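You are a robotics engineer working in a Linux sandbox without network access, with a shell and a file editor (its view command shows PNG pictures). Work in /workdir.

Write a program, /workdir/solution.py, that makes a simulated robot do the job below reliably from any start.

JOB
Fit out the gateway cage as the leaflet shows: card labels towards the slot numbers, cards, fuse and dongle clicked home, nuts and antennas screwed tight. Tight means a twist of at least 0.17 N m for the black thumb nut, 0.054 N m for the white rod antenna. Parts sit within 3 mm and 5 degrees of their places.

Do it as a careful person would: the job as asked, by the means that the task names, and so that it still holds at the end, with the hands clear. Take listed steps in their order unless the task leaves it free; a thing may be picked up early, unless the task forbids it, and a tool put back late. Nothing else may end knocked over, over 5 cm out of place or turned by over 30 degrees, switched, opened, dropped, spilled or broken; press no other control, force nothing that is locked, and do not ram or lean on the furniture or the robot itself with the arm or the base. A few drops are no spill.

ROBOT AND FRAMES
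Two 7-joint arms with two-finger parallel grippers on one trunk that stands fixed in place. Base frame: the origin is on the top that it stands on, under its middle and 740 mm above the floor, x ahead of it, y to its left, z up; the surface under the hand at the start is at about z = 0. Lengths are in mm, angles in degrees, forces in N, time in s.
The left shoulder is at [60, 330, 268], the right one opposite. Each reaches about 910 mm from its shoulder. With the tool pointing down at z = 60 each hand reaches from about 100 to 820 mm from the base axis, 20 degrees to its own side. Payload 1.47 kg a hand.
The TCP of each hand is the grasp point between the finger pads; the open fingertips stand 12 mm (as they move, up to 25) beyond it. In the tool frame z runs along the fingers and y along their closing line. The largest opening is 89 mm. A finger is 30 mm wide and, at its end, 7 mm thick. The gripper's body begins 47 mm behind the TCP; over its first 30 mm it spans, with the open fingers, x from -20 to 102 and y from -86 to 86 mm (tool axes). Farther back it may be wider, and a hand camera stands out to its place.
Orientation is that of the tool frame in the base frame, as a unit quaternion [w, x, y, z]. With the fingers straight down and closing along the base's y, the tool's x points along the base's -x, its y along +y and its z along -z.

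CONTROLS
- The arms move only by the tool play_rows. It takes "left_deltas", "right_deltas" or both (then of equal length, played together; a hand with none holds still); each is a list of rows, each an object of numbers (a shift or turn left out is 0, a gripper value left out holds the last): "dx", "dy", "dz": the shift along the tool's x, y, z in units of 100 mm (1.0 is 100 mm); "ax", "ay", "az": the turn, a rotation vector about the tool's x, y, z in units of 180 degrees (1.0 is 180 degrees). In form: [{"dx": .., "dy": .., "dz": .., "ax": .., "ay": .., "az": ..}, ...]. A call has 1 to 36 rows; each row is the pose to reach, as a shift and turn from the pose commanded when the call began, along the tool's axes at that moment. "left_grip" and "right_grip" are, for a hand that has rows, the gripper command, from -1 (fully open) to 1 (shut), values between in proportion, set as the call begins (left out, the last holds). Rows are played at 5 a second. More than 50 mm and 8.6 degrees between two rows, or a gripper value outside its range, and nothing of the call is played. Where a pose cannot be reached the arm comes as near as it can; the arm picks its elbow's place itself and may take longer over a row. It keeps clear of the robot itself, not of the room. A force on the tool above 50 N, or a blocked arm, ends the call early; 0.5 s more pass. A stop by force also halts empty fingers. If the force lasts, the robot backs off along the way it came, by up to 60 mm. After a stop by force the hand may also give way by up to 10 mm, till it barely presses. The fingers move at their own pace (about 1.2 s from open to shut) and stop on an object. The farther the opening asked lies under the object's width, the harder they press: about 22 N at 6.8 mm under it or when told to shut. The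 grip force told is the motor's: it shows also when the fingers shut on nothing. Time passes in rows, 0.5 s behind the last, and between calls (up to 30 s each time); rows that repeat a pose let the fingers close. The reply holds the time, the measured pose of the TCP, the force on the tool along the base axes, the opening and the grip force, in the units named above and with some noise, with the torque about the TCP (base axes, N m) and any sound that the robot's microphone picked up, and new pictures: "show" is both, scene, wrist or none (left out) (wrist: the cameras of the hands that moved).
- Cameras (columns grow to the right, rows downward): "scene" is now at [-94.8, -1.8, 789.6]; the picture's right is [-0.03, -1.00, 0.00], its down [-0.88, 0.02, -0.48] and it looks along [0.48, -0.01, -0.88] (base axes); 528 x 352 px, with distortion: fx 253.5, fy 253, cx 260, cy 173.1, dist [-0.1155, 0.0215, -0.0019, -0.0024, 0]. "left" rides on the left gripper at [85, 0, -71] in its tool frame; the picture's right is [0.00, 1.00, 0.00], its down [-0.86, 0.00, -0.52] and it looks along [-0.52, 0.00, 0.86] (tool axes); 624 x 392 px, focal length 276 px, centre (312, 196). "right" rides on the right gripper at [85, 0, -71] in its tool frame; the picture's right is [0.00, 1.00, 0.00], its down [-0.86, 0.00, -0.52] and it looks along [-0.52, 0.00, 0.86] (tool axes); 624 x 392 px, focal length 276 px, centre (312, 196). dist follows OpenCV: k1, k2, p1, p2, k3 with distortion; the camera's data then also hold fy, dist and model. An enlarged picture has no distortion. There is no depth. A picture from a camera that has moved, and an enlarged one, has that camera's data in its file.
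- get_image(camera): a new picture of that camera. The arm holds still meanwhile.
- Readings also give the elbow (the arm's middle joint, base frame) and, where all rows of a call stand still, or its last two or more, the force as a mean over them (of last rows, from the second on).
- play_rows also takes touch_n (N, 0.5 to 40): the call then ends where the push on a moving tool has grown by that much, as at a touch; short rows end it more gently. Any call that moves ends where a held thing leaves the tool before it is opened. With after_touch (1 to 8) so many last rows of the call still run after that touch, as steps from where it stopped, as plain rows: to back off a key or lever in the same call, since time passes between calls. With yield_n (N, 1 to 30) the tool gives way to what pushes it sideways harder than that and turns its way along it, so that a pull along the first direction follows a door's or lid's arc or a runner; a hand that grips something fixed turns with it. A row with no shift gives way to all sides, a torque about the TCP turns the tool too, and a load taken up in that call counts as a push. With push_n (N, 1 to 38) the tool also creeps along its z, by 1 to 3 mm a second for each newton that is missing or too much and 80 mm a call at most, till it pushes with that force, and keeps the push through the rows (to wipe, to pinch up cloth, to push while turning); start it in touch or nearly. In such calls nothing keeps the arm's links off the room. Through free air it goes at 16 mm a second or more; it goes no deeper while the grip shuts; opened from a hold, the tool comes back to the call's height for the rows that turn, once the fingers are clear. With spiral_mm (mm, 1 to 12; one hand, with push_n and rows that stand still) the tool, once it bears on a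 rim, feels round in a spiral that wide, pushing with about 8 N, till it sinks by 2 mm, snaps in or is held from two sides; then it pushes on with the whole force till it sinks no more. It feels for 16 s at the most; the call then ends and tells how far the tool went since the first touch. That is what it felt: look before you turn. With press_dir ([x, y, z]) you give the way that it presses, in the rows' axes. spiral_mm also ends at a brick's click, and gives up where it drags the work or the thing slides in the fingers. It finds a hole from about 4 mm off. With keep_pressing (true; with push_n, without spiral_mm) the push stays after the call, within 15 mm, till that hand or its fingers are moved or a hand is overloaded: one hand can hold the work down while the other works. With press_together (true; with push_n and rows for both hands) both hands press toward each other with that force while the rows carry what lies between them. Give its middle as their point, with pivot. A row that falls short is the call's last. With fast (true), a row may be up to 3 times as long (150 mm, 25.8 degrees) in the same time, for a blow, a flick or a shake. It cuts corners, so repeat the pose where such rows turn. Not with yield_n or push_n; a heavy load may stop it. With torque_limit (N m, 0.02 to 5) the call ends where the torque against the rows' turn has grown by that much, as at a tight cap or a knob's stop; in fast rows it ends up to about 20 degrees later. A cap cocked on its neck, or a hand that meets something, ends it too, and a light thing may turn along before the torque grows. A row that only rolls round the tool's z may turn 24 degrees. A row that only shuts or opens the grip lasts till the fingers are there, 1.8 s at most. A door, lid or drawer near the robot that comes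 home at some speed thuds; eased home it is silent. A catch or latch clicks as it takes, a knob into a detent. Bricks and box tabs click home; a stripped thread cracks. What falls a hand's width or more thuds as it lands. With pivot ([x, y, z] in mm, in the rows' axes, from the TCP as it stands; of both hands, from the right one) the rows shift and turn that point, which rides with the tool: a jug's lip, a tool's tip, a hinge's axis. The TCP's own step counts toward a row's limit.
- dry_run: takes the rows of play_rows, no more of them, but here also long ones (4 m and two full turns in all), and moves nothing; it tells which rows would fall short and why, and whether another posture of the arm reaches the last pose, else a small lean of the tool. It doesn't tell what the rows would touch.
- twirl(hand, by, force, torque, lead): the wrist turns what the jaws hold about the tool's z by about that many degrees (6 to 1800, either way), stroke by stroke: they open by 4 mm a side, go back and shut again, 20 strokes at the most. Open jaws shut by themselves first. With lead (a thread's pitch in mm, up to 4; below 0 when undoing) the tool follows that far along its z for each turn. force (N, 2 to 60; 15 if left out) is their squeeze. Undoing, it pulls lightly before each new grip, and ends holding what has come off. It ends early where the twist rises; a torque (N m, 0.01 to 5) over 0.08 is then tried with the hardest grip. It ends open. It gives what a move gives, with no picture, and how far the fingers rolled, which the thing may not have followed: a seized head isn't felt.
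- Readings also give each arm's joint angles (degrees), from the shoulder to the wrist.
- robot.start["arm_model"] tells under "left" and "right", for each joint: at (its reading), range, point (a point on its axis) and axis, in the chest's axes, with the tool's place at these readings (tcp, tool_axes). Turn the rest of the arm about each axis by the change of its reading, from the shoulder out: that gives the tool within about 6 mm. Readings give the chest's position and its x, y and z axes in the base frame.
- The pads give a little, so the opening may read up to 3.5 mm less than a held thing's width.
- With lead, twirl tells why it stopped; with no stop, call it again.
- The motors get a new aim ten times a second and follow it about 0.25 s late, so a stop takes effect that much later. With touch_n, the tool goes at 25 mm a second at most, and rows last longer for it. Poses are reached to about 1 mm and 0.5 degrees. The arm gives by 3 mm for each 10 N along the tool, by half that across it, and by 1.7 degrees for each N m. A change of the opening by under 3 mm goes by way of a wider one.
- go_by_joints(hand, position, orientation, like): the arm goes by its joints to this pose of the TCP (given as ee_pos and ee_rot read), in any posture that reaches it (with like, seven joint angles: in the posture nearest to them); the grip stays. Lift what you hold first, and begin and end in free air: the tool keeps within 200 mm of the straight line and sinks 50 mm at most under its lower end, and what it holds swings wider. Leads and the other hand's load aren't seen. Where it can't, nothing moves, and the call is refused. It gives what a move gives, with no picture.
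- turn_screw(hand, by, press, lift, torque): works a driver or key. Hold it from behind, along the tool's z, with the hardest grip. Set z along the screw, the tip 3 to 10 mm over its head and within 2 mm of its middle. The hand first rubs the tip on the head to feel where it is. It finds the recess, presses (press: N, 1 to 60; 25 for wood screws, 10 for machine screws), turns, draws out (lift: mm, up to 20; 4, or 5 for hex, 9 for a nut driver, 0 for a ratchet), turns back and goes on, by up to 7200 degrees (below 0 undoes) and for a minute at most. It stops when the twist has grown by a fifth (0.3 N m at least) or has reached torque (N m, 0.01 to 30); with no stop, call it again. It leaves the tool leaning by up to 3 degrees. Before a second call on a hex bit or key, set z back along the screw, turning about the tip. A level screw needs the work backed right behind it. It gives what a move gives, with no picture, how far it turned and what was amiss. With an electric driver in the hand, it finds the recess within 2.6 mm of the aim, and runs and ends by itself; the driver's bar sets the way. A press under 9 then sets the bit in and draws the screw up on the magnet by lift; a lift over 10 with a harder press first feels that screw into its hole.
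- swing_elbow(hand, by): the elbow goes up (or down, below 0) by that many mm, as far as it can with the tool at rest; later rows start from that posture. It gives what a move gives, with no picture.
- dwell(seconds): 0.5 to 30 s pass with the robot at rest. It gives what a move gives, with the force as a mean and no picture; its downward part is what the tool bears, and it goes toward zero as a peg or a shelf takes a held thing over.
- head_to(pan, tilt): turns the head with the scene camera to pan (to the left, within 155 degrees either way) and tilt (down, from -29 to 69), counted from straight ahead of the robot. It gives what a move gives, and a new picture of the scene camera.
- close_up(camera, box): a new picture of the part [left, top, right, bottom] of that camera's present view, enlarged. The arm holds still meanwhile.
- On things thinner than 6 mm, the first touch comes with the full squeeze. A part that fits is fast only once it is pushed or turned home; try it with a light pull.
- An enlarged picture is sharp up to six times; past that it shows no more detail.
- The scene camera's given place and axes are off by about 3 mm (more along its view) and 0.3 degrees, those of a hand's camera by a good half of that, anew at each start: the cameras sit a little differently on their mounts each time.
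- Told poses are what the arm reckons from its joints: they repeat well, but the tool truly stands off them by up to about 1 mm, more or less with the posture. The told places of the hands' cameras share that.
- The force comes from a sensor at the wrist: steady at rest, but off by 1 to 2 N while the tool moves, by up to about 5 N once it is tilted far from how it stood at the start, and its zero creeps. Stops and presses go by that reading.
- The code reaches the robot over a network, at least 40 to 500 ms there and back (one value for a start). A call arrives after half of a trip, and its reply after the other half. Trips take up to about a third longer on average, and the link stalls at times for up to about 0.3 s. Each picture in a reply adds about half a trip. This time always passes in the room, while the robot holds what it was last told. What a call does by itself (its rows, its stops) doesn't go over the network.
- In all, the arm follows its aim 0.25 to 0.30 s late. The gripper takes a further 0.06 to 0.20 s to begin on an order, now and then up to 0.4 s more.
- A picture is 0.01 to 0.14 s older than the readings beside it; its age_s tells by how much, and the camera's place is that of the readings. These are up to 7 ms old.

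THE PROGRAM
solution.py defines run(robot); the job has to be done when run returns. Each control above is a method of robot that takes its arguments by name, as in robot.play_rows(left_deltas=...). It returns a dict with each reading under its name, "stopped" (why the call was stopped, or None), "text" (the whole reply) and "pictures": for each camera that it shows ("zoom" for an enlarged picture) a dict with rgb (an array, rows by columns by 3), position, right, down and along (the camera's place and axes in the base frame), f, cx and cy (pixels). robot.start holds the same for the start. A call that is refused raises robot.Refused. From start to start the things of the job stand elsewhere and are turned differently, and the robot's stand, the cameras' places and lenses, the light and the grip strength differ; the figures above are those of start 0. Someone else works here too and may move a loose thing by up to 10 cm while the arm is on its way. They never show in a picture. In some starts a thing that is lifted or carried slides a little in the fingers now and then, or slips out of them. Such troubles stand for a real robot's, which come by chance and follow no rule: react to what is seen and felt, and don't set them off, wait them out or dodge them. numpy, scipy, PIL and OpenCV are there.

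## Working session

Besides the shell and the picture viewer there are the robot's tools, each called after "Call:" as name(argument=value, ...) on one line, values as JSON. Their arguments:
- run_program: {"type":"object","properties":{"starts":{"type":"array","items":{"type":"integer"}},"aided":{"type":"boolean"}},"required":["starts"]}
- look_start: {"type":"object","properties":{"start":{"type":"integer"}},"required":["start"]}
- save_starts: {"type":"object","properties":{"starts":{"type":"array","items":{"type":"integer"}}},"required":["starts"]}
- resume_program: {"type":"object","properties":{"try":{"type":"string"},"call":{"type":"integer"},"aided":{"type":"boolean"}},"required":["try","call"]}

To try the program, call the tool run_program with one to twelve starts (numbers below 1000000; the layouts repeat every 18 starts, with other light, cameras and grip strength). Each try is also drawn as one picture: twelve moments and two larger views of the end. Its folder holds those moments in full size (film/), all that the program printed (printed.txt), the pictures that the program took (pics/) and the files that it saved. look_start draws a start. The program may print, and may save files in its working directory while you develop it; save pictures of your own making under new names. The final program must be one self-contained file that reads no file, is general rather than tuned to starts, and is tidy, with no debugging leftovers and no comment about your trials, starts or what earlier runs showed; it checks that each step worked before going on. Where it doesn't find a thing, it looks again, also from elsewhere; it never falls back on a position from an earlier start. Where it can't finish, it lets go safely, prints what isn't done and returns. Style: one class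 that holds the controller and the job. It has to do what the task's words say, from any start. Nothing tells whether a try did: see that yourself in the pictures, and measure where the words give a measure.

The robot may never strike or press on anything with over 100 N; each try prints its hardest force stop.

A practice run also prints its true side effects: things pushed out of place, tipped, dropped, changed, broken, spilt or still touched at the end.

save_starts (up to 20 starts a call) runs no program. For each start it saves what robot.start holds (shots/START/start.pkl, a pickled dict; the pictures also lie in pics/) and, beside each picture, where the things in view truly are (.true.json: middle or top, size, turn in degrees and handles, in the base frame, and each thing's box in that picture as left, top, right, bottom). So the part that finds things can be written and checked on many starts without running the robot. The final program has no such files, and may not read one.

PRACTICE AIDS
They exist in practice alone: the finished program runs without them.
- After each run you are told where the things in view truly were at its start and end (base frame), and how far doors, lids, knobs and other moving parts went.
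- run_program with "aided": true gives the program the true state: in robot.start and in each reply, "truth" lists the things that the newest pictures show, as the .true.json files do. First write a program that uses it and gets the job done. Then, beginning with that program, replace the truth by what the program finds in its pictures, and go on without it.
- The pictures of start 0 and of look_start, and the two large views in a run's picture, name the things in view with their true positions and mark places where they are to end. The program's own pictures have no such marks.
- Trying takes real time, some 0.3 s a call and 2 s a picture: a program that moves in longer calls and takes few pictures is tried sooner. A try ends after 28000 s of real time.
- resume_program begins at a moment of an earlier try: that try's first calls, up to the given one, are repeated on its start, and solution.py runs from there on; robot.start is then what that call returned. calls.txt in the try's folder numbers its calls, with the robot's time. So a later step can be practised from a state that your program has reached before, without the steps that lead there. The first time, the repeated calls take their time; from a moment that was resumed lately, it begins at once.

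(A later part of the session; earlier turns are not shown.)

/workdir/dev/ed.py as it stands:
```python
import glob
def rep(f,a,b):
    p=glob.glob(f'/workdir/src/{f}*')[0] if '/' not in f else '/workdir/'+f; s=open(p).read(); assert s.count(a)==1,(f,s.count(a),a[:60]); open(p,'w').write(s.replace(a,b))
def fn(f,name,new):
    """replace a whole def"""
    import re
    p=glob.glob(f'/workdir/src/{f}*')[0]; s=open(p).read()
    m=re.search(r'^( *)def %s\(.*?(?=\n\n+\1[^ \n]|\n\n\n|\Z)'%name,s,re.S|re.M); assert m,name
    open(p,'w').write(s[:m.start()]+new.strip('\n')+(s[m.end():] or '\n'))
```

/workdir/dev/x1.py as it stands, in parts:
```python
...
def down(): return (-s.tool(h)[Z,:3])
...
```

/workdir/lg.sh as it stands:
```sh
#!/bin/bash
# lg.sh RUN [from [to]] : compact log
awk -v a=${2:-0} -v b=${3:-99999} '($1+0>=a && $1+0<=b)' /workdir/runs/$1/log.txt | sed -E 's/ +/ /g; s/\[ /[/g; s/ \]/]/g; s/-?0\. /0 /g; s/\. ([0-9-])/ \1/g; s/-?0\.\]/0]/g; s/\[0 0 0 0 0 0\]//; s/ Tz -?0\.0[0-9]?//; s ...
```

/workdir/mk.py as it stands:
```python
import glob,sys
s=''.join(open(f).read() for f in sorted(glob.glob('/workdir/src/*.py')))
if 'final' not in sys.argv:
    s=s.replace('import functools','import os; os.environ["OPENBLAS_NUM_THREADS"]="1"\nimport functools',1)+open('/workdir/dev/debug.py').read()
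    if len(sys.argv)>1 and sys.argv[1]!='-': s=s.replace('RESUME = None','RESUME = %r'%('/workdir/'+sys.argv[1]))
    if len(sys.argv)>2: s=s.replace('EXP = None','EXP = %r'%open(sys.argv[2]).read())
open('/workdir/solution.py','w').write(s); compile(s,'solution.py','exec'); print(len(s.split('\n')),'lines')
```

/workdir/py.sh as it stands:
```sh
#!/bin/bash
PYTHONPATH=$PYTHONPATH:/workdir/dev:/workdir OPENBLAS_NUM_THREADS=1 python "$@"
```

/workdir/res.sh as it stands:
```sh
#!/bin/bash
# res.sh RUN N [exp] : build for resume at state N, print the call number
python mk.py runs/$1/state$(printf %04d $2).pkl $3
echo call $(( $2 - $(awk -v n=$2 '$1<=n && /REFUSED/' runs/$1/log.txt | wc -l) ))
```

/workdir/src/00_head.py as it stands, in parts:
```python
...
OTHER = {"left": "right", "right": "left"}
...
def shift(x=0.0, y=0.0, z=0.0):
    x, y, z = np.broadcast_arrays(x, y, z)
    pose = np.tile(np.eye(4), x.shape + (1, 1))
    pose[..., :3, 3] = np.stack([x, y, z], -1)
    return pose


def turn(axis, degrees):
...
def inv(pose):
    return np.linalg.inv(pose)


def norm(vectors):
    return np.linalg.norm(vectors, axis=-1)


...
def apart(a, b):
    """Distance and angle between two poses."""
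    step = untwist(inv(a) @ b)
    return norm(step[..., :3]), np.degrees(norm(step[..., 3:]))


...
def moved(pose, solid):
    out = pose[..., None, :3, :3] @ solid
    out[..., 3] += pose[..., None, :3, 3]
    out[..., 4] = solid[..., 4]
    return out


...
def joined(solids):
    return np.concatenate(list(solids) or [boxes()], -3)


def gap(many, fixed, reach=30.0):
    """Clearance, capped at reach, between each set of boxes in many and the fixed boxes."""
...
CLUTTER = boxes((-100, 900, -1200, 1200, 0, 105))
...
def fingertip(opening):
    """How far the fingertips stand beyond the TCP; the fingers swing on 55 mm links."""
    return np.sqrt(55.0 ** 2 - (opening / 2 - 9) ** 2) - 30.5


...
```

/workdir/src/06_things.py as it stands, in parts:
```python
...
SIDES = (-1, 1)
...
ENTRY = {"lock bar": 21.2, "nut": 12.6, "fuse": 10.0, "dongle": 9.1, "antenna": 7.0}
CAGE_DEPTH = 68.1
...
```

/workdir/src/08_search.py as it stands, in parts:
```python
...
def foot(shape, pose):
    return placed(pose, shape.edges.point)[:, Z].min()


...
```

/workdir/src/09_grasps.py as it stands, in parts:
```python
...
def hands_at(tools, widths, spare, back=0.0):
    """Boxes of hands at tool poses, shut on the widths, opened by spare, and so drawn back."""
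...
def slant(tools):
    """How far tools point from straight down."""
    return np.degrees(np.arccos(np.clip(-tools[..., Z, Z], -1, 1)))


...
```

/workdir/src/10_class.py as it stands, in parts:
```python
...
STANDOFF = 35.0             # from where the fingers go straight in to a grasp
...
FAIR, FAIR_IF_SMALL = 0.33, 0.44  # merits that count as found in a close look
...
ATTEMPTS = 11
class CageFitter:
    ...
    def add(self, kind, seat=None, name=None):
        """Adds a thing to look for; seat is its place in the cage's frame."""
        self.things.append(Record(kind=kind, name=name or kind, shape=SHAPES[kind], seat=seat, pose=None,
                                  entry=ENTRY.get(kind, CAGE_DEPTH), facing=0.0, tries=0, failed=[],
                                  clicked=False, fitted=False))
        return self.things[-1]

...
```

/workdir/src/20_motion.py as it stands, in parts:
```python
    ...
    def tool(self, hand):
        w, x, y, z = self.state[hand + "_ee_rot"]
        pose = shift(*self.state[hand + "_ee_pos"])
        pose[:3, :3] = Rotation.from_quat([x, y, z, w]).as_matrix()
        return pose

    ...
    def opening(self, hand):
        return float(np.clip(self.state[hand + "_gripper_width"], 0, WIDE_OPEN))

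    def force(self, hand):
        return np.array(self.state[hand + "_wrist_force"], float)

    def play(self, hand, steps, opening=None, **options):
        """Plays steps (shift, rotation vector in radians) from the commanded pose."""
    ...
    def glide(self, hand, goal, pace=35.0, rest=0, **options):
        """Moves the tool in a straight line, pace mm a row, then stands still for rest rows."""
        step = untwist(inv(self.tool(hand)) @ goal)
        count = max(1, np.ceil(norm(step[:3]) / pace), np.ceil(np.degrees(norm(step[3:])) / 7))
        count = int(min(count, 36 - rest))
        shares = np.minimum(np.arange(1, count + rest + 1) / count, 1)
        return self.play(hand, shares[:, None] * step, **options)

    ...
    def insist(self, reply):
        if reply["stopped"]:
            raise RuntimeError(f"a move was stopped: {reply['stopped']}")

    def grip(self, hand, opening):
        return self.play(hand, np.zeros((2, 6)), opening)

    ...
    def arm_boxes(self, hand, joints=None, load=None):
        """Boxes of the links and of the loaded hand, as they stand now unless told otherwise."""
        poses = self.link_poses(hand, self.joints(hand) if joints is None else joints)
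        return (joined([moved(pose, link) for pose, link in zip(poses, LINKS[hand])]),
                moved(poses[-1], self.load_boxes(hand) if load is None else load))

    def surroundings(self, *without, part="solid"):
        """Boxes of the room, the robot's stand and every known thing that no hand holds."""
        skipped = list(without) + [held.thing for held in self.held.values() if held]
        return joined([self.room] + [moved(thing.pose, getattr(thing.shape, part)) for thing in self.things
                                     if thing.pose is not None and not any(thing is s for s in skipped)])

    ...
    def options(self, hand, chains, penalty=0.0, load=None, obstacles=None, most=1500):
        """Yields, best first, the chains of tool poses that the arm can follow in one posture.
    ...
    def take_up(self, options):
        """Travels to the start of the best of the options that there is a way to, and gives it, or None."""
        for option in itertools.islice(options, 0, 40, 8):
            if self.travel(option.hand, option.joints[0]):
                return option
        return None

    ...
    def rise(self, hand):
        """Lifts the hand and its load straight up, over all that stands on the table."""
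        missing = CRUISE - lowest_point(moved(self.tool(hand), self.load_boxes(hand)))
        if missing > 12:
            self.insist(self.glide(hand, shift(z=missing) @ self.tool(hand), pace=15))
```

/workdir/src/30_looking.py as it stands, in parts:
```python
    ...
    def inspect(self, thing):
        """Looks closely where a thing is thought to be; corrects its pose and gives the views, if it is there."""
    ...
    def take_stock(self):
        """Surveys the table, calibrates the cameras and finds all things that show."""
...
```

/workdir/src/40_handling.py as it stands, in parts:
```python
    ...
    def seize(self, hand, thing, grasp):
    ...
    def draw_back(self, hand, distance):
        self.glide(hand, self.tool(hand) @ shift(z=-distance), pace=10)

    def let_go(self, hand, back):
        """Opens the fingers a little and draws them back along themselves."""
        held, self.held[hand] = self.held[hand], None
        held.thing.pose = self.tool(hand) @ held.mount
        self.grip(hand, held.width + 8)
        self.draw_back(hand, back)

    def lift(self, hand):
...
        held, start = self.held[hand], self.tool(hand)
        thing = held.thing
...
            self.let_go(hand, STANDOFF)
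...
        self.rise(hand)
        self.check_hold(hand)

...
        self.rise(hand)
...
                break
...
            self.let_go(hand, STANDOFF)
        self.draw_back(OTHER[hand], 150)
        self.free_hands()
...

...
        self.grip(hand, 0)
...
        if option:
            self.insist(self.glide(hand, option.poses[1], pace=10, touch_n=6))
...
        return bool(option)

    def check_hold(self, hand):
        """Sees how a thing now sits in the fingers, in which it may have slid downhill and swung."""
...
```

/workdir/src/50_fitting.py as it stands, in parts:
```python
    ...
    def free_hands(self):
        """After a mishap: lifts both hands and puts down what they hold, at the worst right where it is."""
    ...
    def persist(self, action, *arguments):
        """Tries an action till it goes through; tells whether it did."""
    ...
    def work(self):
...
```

```bash
cd /workdir; grep -n "lifted" src/*.py | grep -v "20_motion"; cat > /tmp/e.py <<'E'
from ed import *
fn('40','lift','''    def lift(self, hand):
        """Lifts what a hand has grasped, unless it is a standing card that proves to be wedged."""
        held, start = self.held[hand], self.tool(hand)
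        thing = held.thing
        self.glide(hand, shift(z=10) @ start, pace=4, rest=3, touch_n=10)
        if held.idle - self.force(hand)[Z] > HEAVIEST and "card" in thing.kind and thing.pose[Z, Z] > 0.9:
            self.glide(hand, start, pace=3, touch_n=8)
            self.let_go(hand, STANDOFF)
            self.pry_loose(hand, thing)
            raise RuntimeError(f"the {thing.name} was wedged and has to be grasped anew")
        self.insist(self.glide(hand, shift(z=40) @ start, pace=4, touch_n=20))
        self.rise(hand)
        self.check_hold(hand)

    def pry_loose(self, hand, thing):
        """Frees a card from a tray's rim by tilting it to its free side under a light pull, and lays it down."""
        tray = min(self.trays, key=lambda tray: np.inf if tray.pose is None else apart(tray.pose, thing.pose)[0])
        room = gap(moved(thing.pose @ shift(8 * np.array(SIDES), 0, 8), thing.shape.solid), self.surroundings(thing))
        edge = thing.pose @ shift(z=-CAGE_DEPTH)
        step, utmost = edge @ turn(Y, SIDES[room.argmax()] * np.array([2, 28])) @ inv(edge)
        across = shift(z=5) @ turn(Z, [90, -90]) @ turn(X, 180) @ shift(z=-fingertip(HANDLE_WIDTH))
        self.rise(hand)
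        option = self.take_up(self.options(hand, np.array([shift(z=60), np.eye(4), utmost]) @ thing.pose @ across[:, None]))
        if not (option and tray.pose is not None and self.hold_tray_down(tray, option)):
            raise RuntimeError(f"there is no way to free the {thing.name}")
        pose = across[option.index]
        self.seize(hand, thing, Record(pose=pose, settled=pose, width=HANDLE_WIDTH, opening=self.opening(hand)))
        for _ in range(14):
            self.glide(hand, step @ self.tool(hand), pace=1, push_n=6, press_dir=self.tool(hand)[Z, :3].tolist())
            loose = foot(thing.shape, self.tool(hand) @ self.held[hand].mount) > edge[Z, 3] + 12
            if loose or norm(self.force(hand)) > 33:
                break
        if not loose:
            self.glide(hand, option.poses[1], pace=3)
            self.let_go(hand, STANDOFF)
        self.draw_back(OTHER[hand], 150)
        self.free_hands()
        self.inspect(tray)
''')
fn('40','hold_tray_down','''    def hold_tray_down(self, tray, work):
        """Presses the idle hand's fingertips on a tray, near the other one's work; tells whether it did."""
        hand = OTHER[work.hand]
        spots = tray.pose @ shift(*np.mgrid[-100:101:20, -105:106:15], 16).reshape(-1, 1, 4, 4)
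        tools = np.vstack(spots @ [turn(Z, heading) @ turn(Y, 180 - tilt) @ turn(Z, roll) @ shift(z=-fingertip(0))
                                   for heading in range(0, 360, 45) for tilt in (8, 20) for roll in (0, 90, 270)])
        busy = joined(part for joints in work.joints for part in self.arm_boxes(work.hand, joints))
        others = joined([self.surroundings(), busy])
        tools = tools[np.concatenate([gap(hands_at(some, 0, 0, 50), others, 5) for some in np.array_split(tools, 12)]) > 3]
        cost = 0.5 * norm(tools[:, :2, 3] - work.poses[1, :2, 3]) + slant(tools)
        self.grip(hand, 0)
        option = self.take_up(self.options(hand, np.stack([tools @ shift(z=-150), tools], 1), cost,
                                           obstacles=joined([others, CLUTTER]), most=20000))
        if option:
            self.insist(self.glide(hand, option.poses[1], pace=10, touch_n=6))
            self.glide(hand, shift(z=-15) @ option.poses[1], pace=2, touch_n=4)
            self.play(hand, np.zeros((4, 6)), push_n=33, keep_pressing=True)
        return bool(option)
''')
rep('10','''                                  lifted=False, clicked=False, fitted=False))''','''                                  clicked=False, fitted=False))''')
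rep('10','HEAVIEST = 2.0              # N; a thing that pulls harder on the hand is caught on something','HEAVIEST = 2.0              # N; a card that pulls harder on the hand is caught on something')
rep('06','CAGE_DEPTH = 68.1','CAGE_DEPTH = 68.1\nHANDLE_WIDTH = 12.4')
E
./py.sh /tmp/e.py; grep -n "^def foot" -A4 src/*.py; grep -n "^def shift" -A8 src/00_head.py; cat > dev/x4.py <<'E'
job.take_stock()
t=job.steps[5]; job.now=t
if any(job.held.values()): job.let_go('left',35); job.rise('left')
job.persist(job.fit_part,t)
E
./res.sh 022_start0 171 dev/x4.py
```

```text
src/08_search.py:134:    """Fitted poses that a thing may have, the likeliest first; one that was lifted may lie on other things."""
src/08_search.py:136:    support = (3 if kind in LEVEL else 16) + thing.lifted * cv2.dilate(heights.clip(0), np.ones((21, 21)))
src/09_grasps.py:40:    be pinched askew: it settles between the pads as it is lifted. The grasps of a round thing
src/10_class.py:33:                                  lifted=False, clicked=False, fitted=False))
src/40_handling.py:162:        held.thing.lifted = True
src/40_handling.py:173:        """Sets a lifted thing back, and the other hand's fingertips on the tray beside it; tells whether it did."""
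src/40_handling.py:275:        """The loose parts with how near they come to a thing that is lifted that much, the nearest first."""
src/08_search.py:125:def foot(shape, pose):
src/08_search.py-126-    return placed(pose, shape.edges.point)[:, Z].min()
src/08_search.py-127-
src/08_search.py-128-
src/08_search.py-129-def loose_slack(kind):
24:def shift(x=0.0, y=0.0, z=0.0):
25-    x, y, z = np.broadcast_arrays(x, y, z)
26-    pose = np.tile(np.eye(4), x.shape + (1, 1))
27-    pose[..., :3, 3] = np.stack([x, y, z], -1)
28-    return pose
29-
30-
31-def turn(axis, degrees):
32-    angle = np.radians(degrees)
2034 lines
call 171
```

Call:
resume_program(try="022_start0", call=171, aided=true)

```text
start 0: the program ran to its end; ended at 596 s after 148 calls; force stops 0; side effects: none; picture: runs/028_start0/film.png
truly, at the start (base frame, mm): gateway cage middle [336.0, -60.0, 51.0], turned -90.0 degrees; white dust filter middle [408.0, -421.0, 48.0], turned -90.0 degrees; fan cassette middle [397.0, -336.0, 48.0], turned -36.0 degrees; lock bar middle [264.0, 224.0, 16.0], turned -90.0 degrees; red supply card middle [408.0, 185.0, 48.0], turned -90.0 degrees; green input card middle [206.0, -186.0, 12.0], turned 167.0 degrees; yellow radio card middle [489.0, 351.0, 49.0], turned 133.0 degrees; black logic card middle [429.0, -201.0, 38.0], turned -89.0 degrees; green input card middle [359.0, 130.0, 48.0], turned -73.0 degrees; blue network card middle [485.0, 60.0, 12.0], turned -25.0 degrees; orange radio card middle [408.0, 224.0, 48.0], turned -90.0 degrees; black thumb nut middle [189.0, -48.0, 9.0], turned -115.0 degrees; black thumb nut middle [163.0, 206.0, 9.0], turned 164.0 degrees; brown fuse carrier middle [486.0, -75.0, 17.0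], turned -39.0 degrees; purple licence dongle middle [286.0, -370.0, 26.0], turned -90.0 degrees; white rod antenna middle [286.0, -265.0, 36.0], turned -90.0 degrees
truly, at the end (base frame, mm): gateway cage middle [336.0, -60.0, 51.0], turned -90.0 degrees; white dust filter middle [408.0, -421.0, 48.0], turned -90.0 degrees; fan cassette middle [397.0, -336.0, 48.0], turned -36.0 degrees; lock bar middle [268.0, 230.0, 16.0], turned -90.0 degrees; red supply card middle [412.0, 190.0, 48.0], turned -90.0 degrees; green input card middle [206.0, -186.0, 12.0], turned 165.0 degrees; yellow radio card middle [336.0, -57.0, 54.0], turned -90.0 degrees; black logic card middle [429.0, -201.0, 38.0], turned -89.0 degrees; green input card middle [364.0, 137.0, 48.0], turned -72.0 degrees; blue network card middle [484.0, 60.0, 12.0], turned -25.0 degrees; orange radio card middle [412.0, 231.0, 48.0], turned -90.0 degrees; black thumb nut middle [189.0, -48.0, 9.0], turned -115.0 degrees; black thumb nut middle [163.0, 206.0, 9.0], turned 164.0 degrees; brown fuse carrier middle [486.0, -75.0, 17.0], turned -39.0 degrees; purple licence dongle middle [286.0, -370.0, 26.0], turned -90.0 degrees; white rod antenna middle [286.0, -265.0, 36.0], turned -90.0 degrees
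```

```bash
cd /workdir; W=150 ./lg.sh 028_start0 188 | grep -vE "go_b|OFF|DUMP" | head -64
```

```text
188 361 l [-0.4 -0.3 0.2 0.1 -0.1 0]  @ [488.9 349.8 104.6] F [0.2 0.1 0] w 44.1 0.1
189 363 l  {g1.0} @ [488.6 349.5 104.5] F [-0.2 0.4 0.3] w 30.0 22.1
190 365 l [0 0 -10 0 0 0] {touch_n: 10} @ [488.3 349.6 113.3] F [-1 -1.2 -4.1] w 30.0 22.2
191 366 l [-0.3 0.2 8.8 -0.1 -0.2 0.1] {touch_n: 8} @ [489 350.2 104.8] F [0.1 -0.3 -3.5] w 30.0 21.7 Tz 0.16
192 368 l  {g0.14} @ [488.7 349.9 105.7] F [0.1 0.3 -0.2] w 37.8 0.0
193 369 l [0 0 -35 0 0 0]  @ [488.4 350.4 140.9] F [-0.1 0.5 0.2] w 37.8 0.0
195 375 r  {g1.0} @ [262.3 -424.5 664.8] F [-0.4 0.2 0.2] w 0.0 17.9
198 387 r [0.2 1.5 149.7 -0.4 0.1 -0.1] {touch_n: 6} @ [396.2 319.7 39.6] F [-0.7 0.2 0.3] w 0.0 18.3
199 390 r [0 -7.1 14.7 0.4 -0.1 0.3] {touch_n: 4} @ [395.4 319 28.3] F [-0.6 0.1 1.] w 0.0 17.9 | row 9 (right hand): TOUCH 
200 391 r  {push_n: 33, keep_pressing: True} @ [400.4 326.7 28.1] F [-8.7 -12 24.4] w 0.0 16.3
201 393 l [0.1 -0.7 33.8 0 -0.1 0.1] {touch_n: 8} @ [488.2 351.2 130.5] F [-0.2 -0.2 0] w 37.8 0.0
202 396 l [0 0.2 26.8 0 0.1 0.1] {touch_n: 5} @ [488.8 351.2 103.6] F [0.1 0.4 0] w 37.8 0.0
203 397 l [-0.5 -0.1 -0.1 0 0.1 0.1]  @ [488.8 351.1 104.1] F [0.3 0.3 0] w 37.8 0.0
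204 399 l  {g1.0} @ [487.8 351.3 104.5] F [-1.7 2 0.7] w 12.1 22.0
205 401 l [0 -3.4 0.1 -2 0 0] {push_n: 6} @ [486.1 352.1 104.6] F [3.3 -1.5 -6.4] w 12.1 21.9
206 402 l [0 -3.4 0 -2 0 0] {push_n: 6} @ [484.7 354 104.6] F [5.5 -2.1 -5.9] w 12.5 21.6
207 404 l [0 -3.4 0 -2 0 0] {push_n: 6} @ [483.2 355.3 105.] F [6.4 -3.6 -4.3] w 12.9 21.9 Tz 0.11
208 406 l [0 -3.5 0 -2 0 0] {push_n: 6} @ [481.6 358.6 105.1] F [7.9 -2.1 -5.8] w 13.3 22.0 Tz 0.24
209 407 l [0 -3.5 0 -2 0 0] {push_n: 6} @ [479.7 360.3 105.3] F [10 -5 -6.2] w 13.7 21.8 Tz 0.2
210 409 l [0 -3.5 -0.1 -2 0 0] {push_n: 6} @ [478.3 362.3 105.5] F [11.3 -6.4 -5.] w 14.0 21.7 Tz 0.18
211 410 l [0 -3.5 -0.1 -2 0 0] {push_n: 6} @ [476.5 364.8 105.6] F [13.5 -6.4 -6.2] w 14.0 21.8 Tz 0.27
212 412 l [0 -3.5 -0.2 -2 0 0] {push_n: 6} @ [475.1 366.8 105.9] F [12.8 -7.7 -3.4] w 14.4 21.9 Tz 0.39
213 414 l [0 -3.6 -0.2 -2 0 0] {push_n: 6} @ [471.7 368.7 106.3] F [11 -9 -2.4] w 14.4 22.0 Tz 0.3
214 416 l [0 -3.6 -0.2 -2 0 0] {push_n: 6} @ [466.8 371.5 107.2] F [6.9 -7.5 -3.5] w 14.0 22.1 Tz 0.14
215 417 l [0 -3.7 -0.2 -2 0 0] {push_n: 6} @ [461.6 376.2 107.4] F [2.1 -3.1 -4.8] w 13.3 21.8
216 419 l [0 -3.8 0 -2 0 0] {push_n: 6} @ [458.6 380.9 115.2] F [-1.8 2 -1.6] w 12.9 21.8 Tz -0.12
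217 423 r [0 0 -150 0 0 0]  @ [365.7 289.5 141.6] F [-0.6 0 -0.3] w 0.0 17.8
218 425 l [-0.2 41 -90.2 0 0 0]  @ [459.2 381.5 215.5] F [0.2 0.4 -0.5] w 12.5 21.7
223 439 l [-0.2 -0.2 114.9 0 0 0] {touch_n: 5} @ [517.1 333.5 108.4] F [0.3 0.2 -0.5] w 12.5 22.0
224 440 l [-0.1 0.5 24.9 0 0 0] {touch_n: 3} @ [517.8 333.5 105.5] F [0.3 0.3 0.3] w 12.5 21.6 | row 5 (left hand): TOUCH 
225 442 l  {g0.54} @ [517.8 333.4 105.5] F [0.2 0.4 0.1] w 20.3 0.1
226 444 l [0 0 -35 0 0 0]  @ [516.9 333.5 140.6] F [0.2 0 0.5] w 20.3 0.1
232 454 JUDGE tray 2 merit 0.54 score 0.63 n 1041 at [359.5 231.3 17.5] up 1.00 fc 20 moved [-6.7 4 0.5 0 0 0.3]
232 454 SAY the yellow card of slot 3 was wedged and has to be grasped anew
232 454 PART yellow card of slot 3
238 462 JUDGE yellow card of slot 3 2 merit 0.02 score 0.14 n 803 at [513 346.7 48.4] up 1.00 fc 20 moved [6.8 -12.7 -3 -0.3 4.6 0.2]
262 493 JUDGE yellow card of slot 3 2 merit 0.75 score 0.79 n 785 at [560.1 347.2 8.] up 0.15 fc 20 moved [1.5 0 0 1.2 -0.2 179.6]
262 493 PICK yellow card of slot 3 40 left cost 76 w 2.4 16.4 [3 -46 1.2] [-1 0 0] [-7.1 22.9 0 124.4 3 24 -99.8]
263 496 l  {g0.63} @ [563.9 409.4 160.6] F [0 0.4 0.2] w 16.4 0.1
265 502 l [-0.8 14.2 85.8 -0.3 0 -0.3] {touch_n: 8} @ [575.2 394.1 73.2] F [0 0.1 0.2] w 16.4 0.1
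267 504 JUDGE yellow card of slot 3 3 merit 0.85 score 0.88 n 1456 at [560.2 347.1 8.2] up 0.15 fc 20 moved [0.2 0 0.1 0 0 0]
267 504 JUDGE yellow card of slot 3 1 merit 0.92 score 0.96 n 470 at [560.3 347.3 8.4] up 0.15 fc 20 moved [0.2 -0.2 0.2 0 0 -0.1]
268 505 l [0.5 -1 8.3 0.3 0.1 0.3] {touch_n: 8} @ [577.3 393.2 65.4] F [0.1 0.4 0.3] w 16.4 0.0
269 508 l [-0.3 0 27.1 0.3 0.1 0.3] {touch_n: 5} @ [581.8 393.6 38.1] F [0.1 0.3 -0.1] w 16.4 0.0
270 509 l [0.2 0.5 -0.6 0 -0.2 -0.1]  @ [580.7 393.4 38.8] F [0 0.2 0] w 16.4 0.1
271 511 l  {g1.0} @ [581 393.4 38.9] F [0.4 0.6 0.1] w 2.3 18.8
272 513 l [0 -1.6 -9.9 0 0 0] {touch_n: 10} @ [580.5 393.7 48.3] F [0.5 0.3 -0.5] w 2.3 18.9
273 516 l [0.2 -5.3 -30.1 0 0.2 0] {touch_n: 20} @ [580.9 392.9 79.3] F [0.4 0.4 -0.8] w 2.3 18.7
274 518 l [0.5 -12.8 -83.3 0 0 0]  @ [580.4 393.2 163.7] F [0.3 0.6 -0.4] w 2.3 18.7
276 519 HOLD yellow card of slot 3 score 0.97 n 411 fc 20 [0.2 -0.1 0.3 0.3 -3.6 -0.2]
279 530 r  {g0.10} @ [262 -424.2 665.3] F [-0.5 0.4 0.1] w 40.2 0.1
283 538 HOLD yellow card of slot 3 score 0.96 n 415 fc 20 [1 -0.2 -0.5 0 -4.3 0]
284 541 r [-3.2 -0.7 15.2 -0.2 -0.1 -4.5] {touch_n: 8} @ [350.5 165.7 187.8] F [-0.4 0.2 -0.3] w 40.2 0.1
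286 542 JUDGE yellow card of slot 3 2 merit 0.81 score 0.86 n 548 at [397.6 232.4 148.7] up 0.41 fc 20 moved [-1 0.2 0 -0.1 -0.9 0.3]
286 542 JUDGE yellow card of slot 3 1 merit 0.87 score 0.95 n 133 at [396.9 231.9 148.] up 0.42 fc 20 moved [-0.7 0.3 0.4 0 0.4 0]
287 544 r [-2.2 -0.3 6.8 -0.2 0.9 -0.3] {touch_n: 8} @ [353 170 183.8] F [-0.6 0 -0.3] w 40.2 0.2
288 547 r [-0.9 0.4 27.7 0 -0.1 -0.2] {touch_n: 5} @ [367.7 189.9 170.4] F [-0.5 0 -0.2] w 40.2 0.0
289 548 r [1 0 -0.4 0.1 -0.1 0.4]  @ [367.7 189.8 171.8] F [-0.5 0 -0.4] w 40.2 0.0
290 550 r  {g1.0} @ [367.7 190.1 171.9] F [-0.1 -0.1 -0.1] w 30.0 22.1
291 551 l  {g0.76} @ [429.9 199.7 189.9] F [0.1 0.3 0.3] w 10.1 0.1
292 554 l [0 0 -60 0 0 0]  @ [444.7 220.8 244.5] F [0.4 0.2 -0.2] w 10.1 0.2
295 558 HOLD yellow card of slot 3 score 0.95 n 420 fc 20 [-0.2 -0.2 0 0.1 -0.5 -0.1]
300 567 HOLD yellow card of slot 3 score 0.93 n 426 fc 20 [0.3 0.2 0.9 -0.3 0.3 -0.1]
302 568 JUDGE cage 1 merit 0.26 score 0.84 n 1211 at [336.3 -60.1 51.6] up 1.00 fc 0 moved [-0.9 -0.3 0 0 0 0]
```

```bash
cd /workdir && ls src dev && wc -l src/* && grep -n "lifted" src/*
```

```text
dev:
around.py
base.py
carve.py
carve2.py
debug.py
e1.py
e2.py
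ed.py
evl.py
kin.py
lib0.py
lib1.py
mkdata.py
mkgt.py
mock.py
mock2.py
pv.py
st.py
t10.py
t11.py
t12.py
t13.py
t14.py
t15.py
t16.py
t2.py
t3.py
t4.py
t5.py
t6.py
t7.py
t8.py
t9.py
vu.py
why.py
x1.py
x2.py
x3.py
x4.py

src:
00_head.py
05_shapes.py
06_things.py
07_views.py
08_search.py
09_grasps.py
10_class.py
20_motion.py
30_looking.py
40_handling.py
50_fitting.py
   191 src/00_head.py
    91 src/05_shapes.py
    62 src/06_things.py
   230 src/07_views.py
   231 src/08_search.py
   112 src/09_grasps.py
    47 src/10_class.py
   251 src/20_motion.py
   212 src/30_looking.py
   300 src/40_handling.py
   211 src/50_fitting.py
  1938 total
src/08_search.py:134:    """Fitted poses that a thing may have, the likeliest first; one that was lifted may lie on other things."""
src/08_search.py:136:    support = (3 if kind in LEVEL else 16) + thing.lifted * cv2.dilate(heights.clip(0), np.ones((21, 21)))
src/09_grasps.py:40:    be pinched askew: it settles between the pads as it is lifted. The grasps of a round thing
src/20_motion.py:186:        lifted, strain = self.postures(hand, shift(z=np.array([50, 110, 180]))[:, None] @ self.link_poses(hand, ends)[-1])
src/20_motion.py:187:        nearest = np.argmin(abs(lifted - ends[:, None]).sum(-1) + strain, -1)
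src/20_motion.py:188:        lifted = np.take_along_axis(lifted, nearest[..., None, None], 2).reshape(-1, 7)
src/20_motion.py:194:        nodes = np.vstack([ends, np.clip(np.vstack([lifted, raised, PARKED[hand], blends]), *limits.T)])
src/40_handling.py:297:        """The loose parts with how near they come to a thing that is lifted that much, the nearest first."""
```

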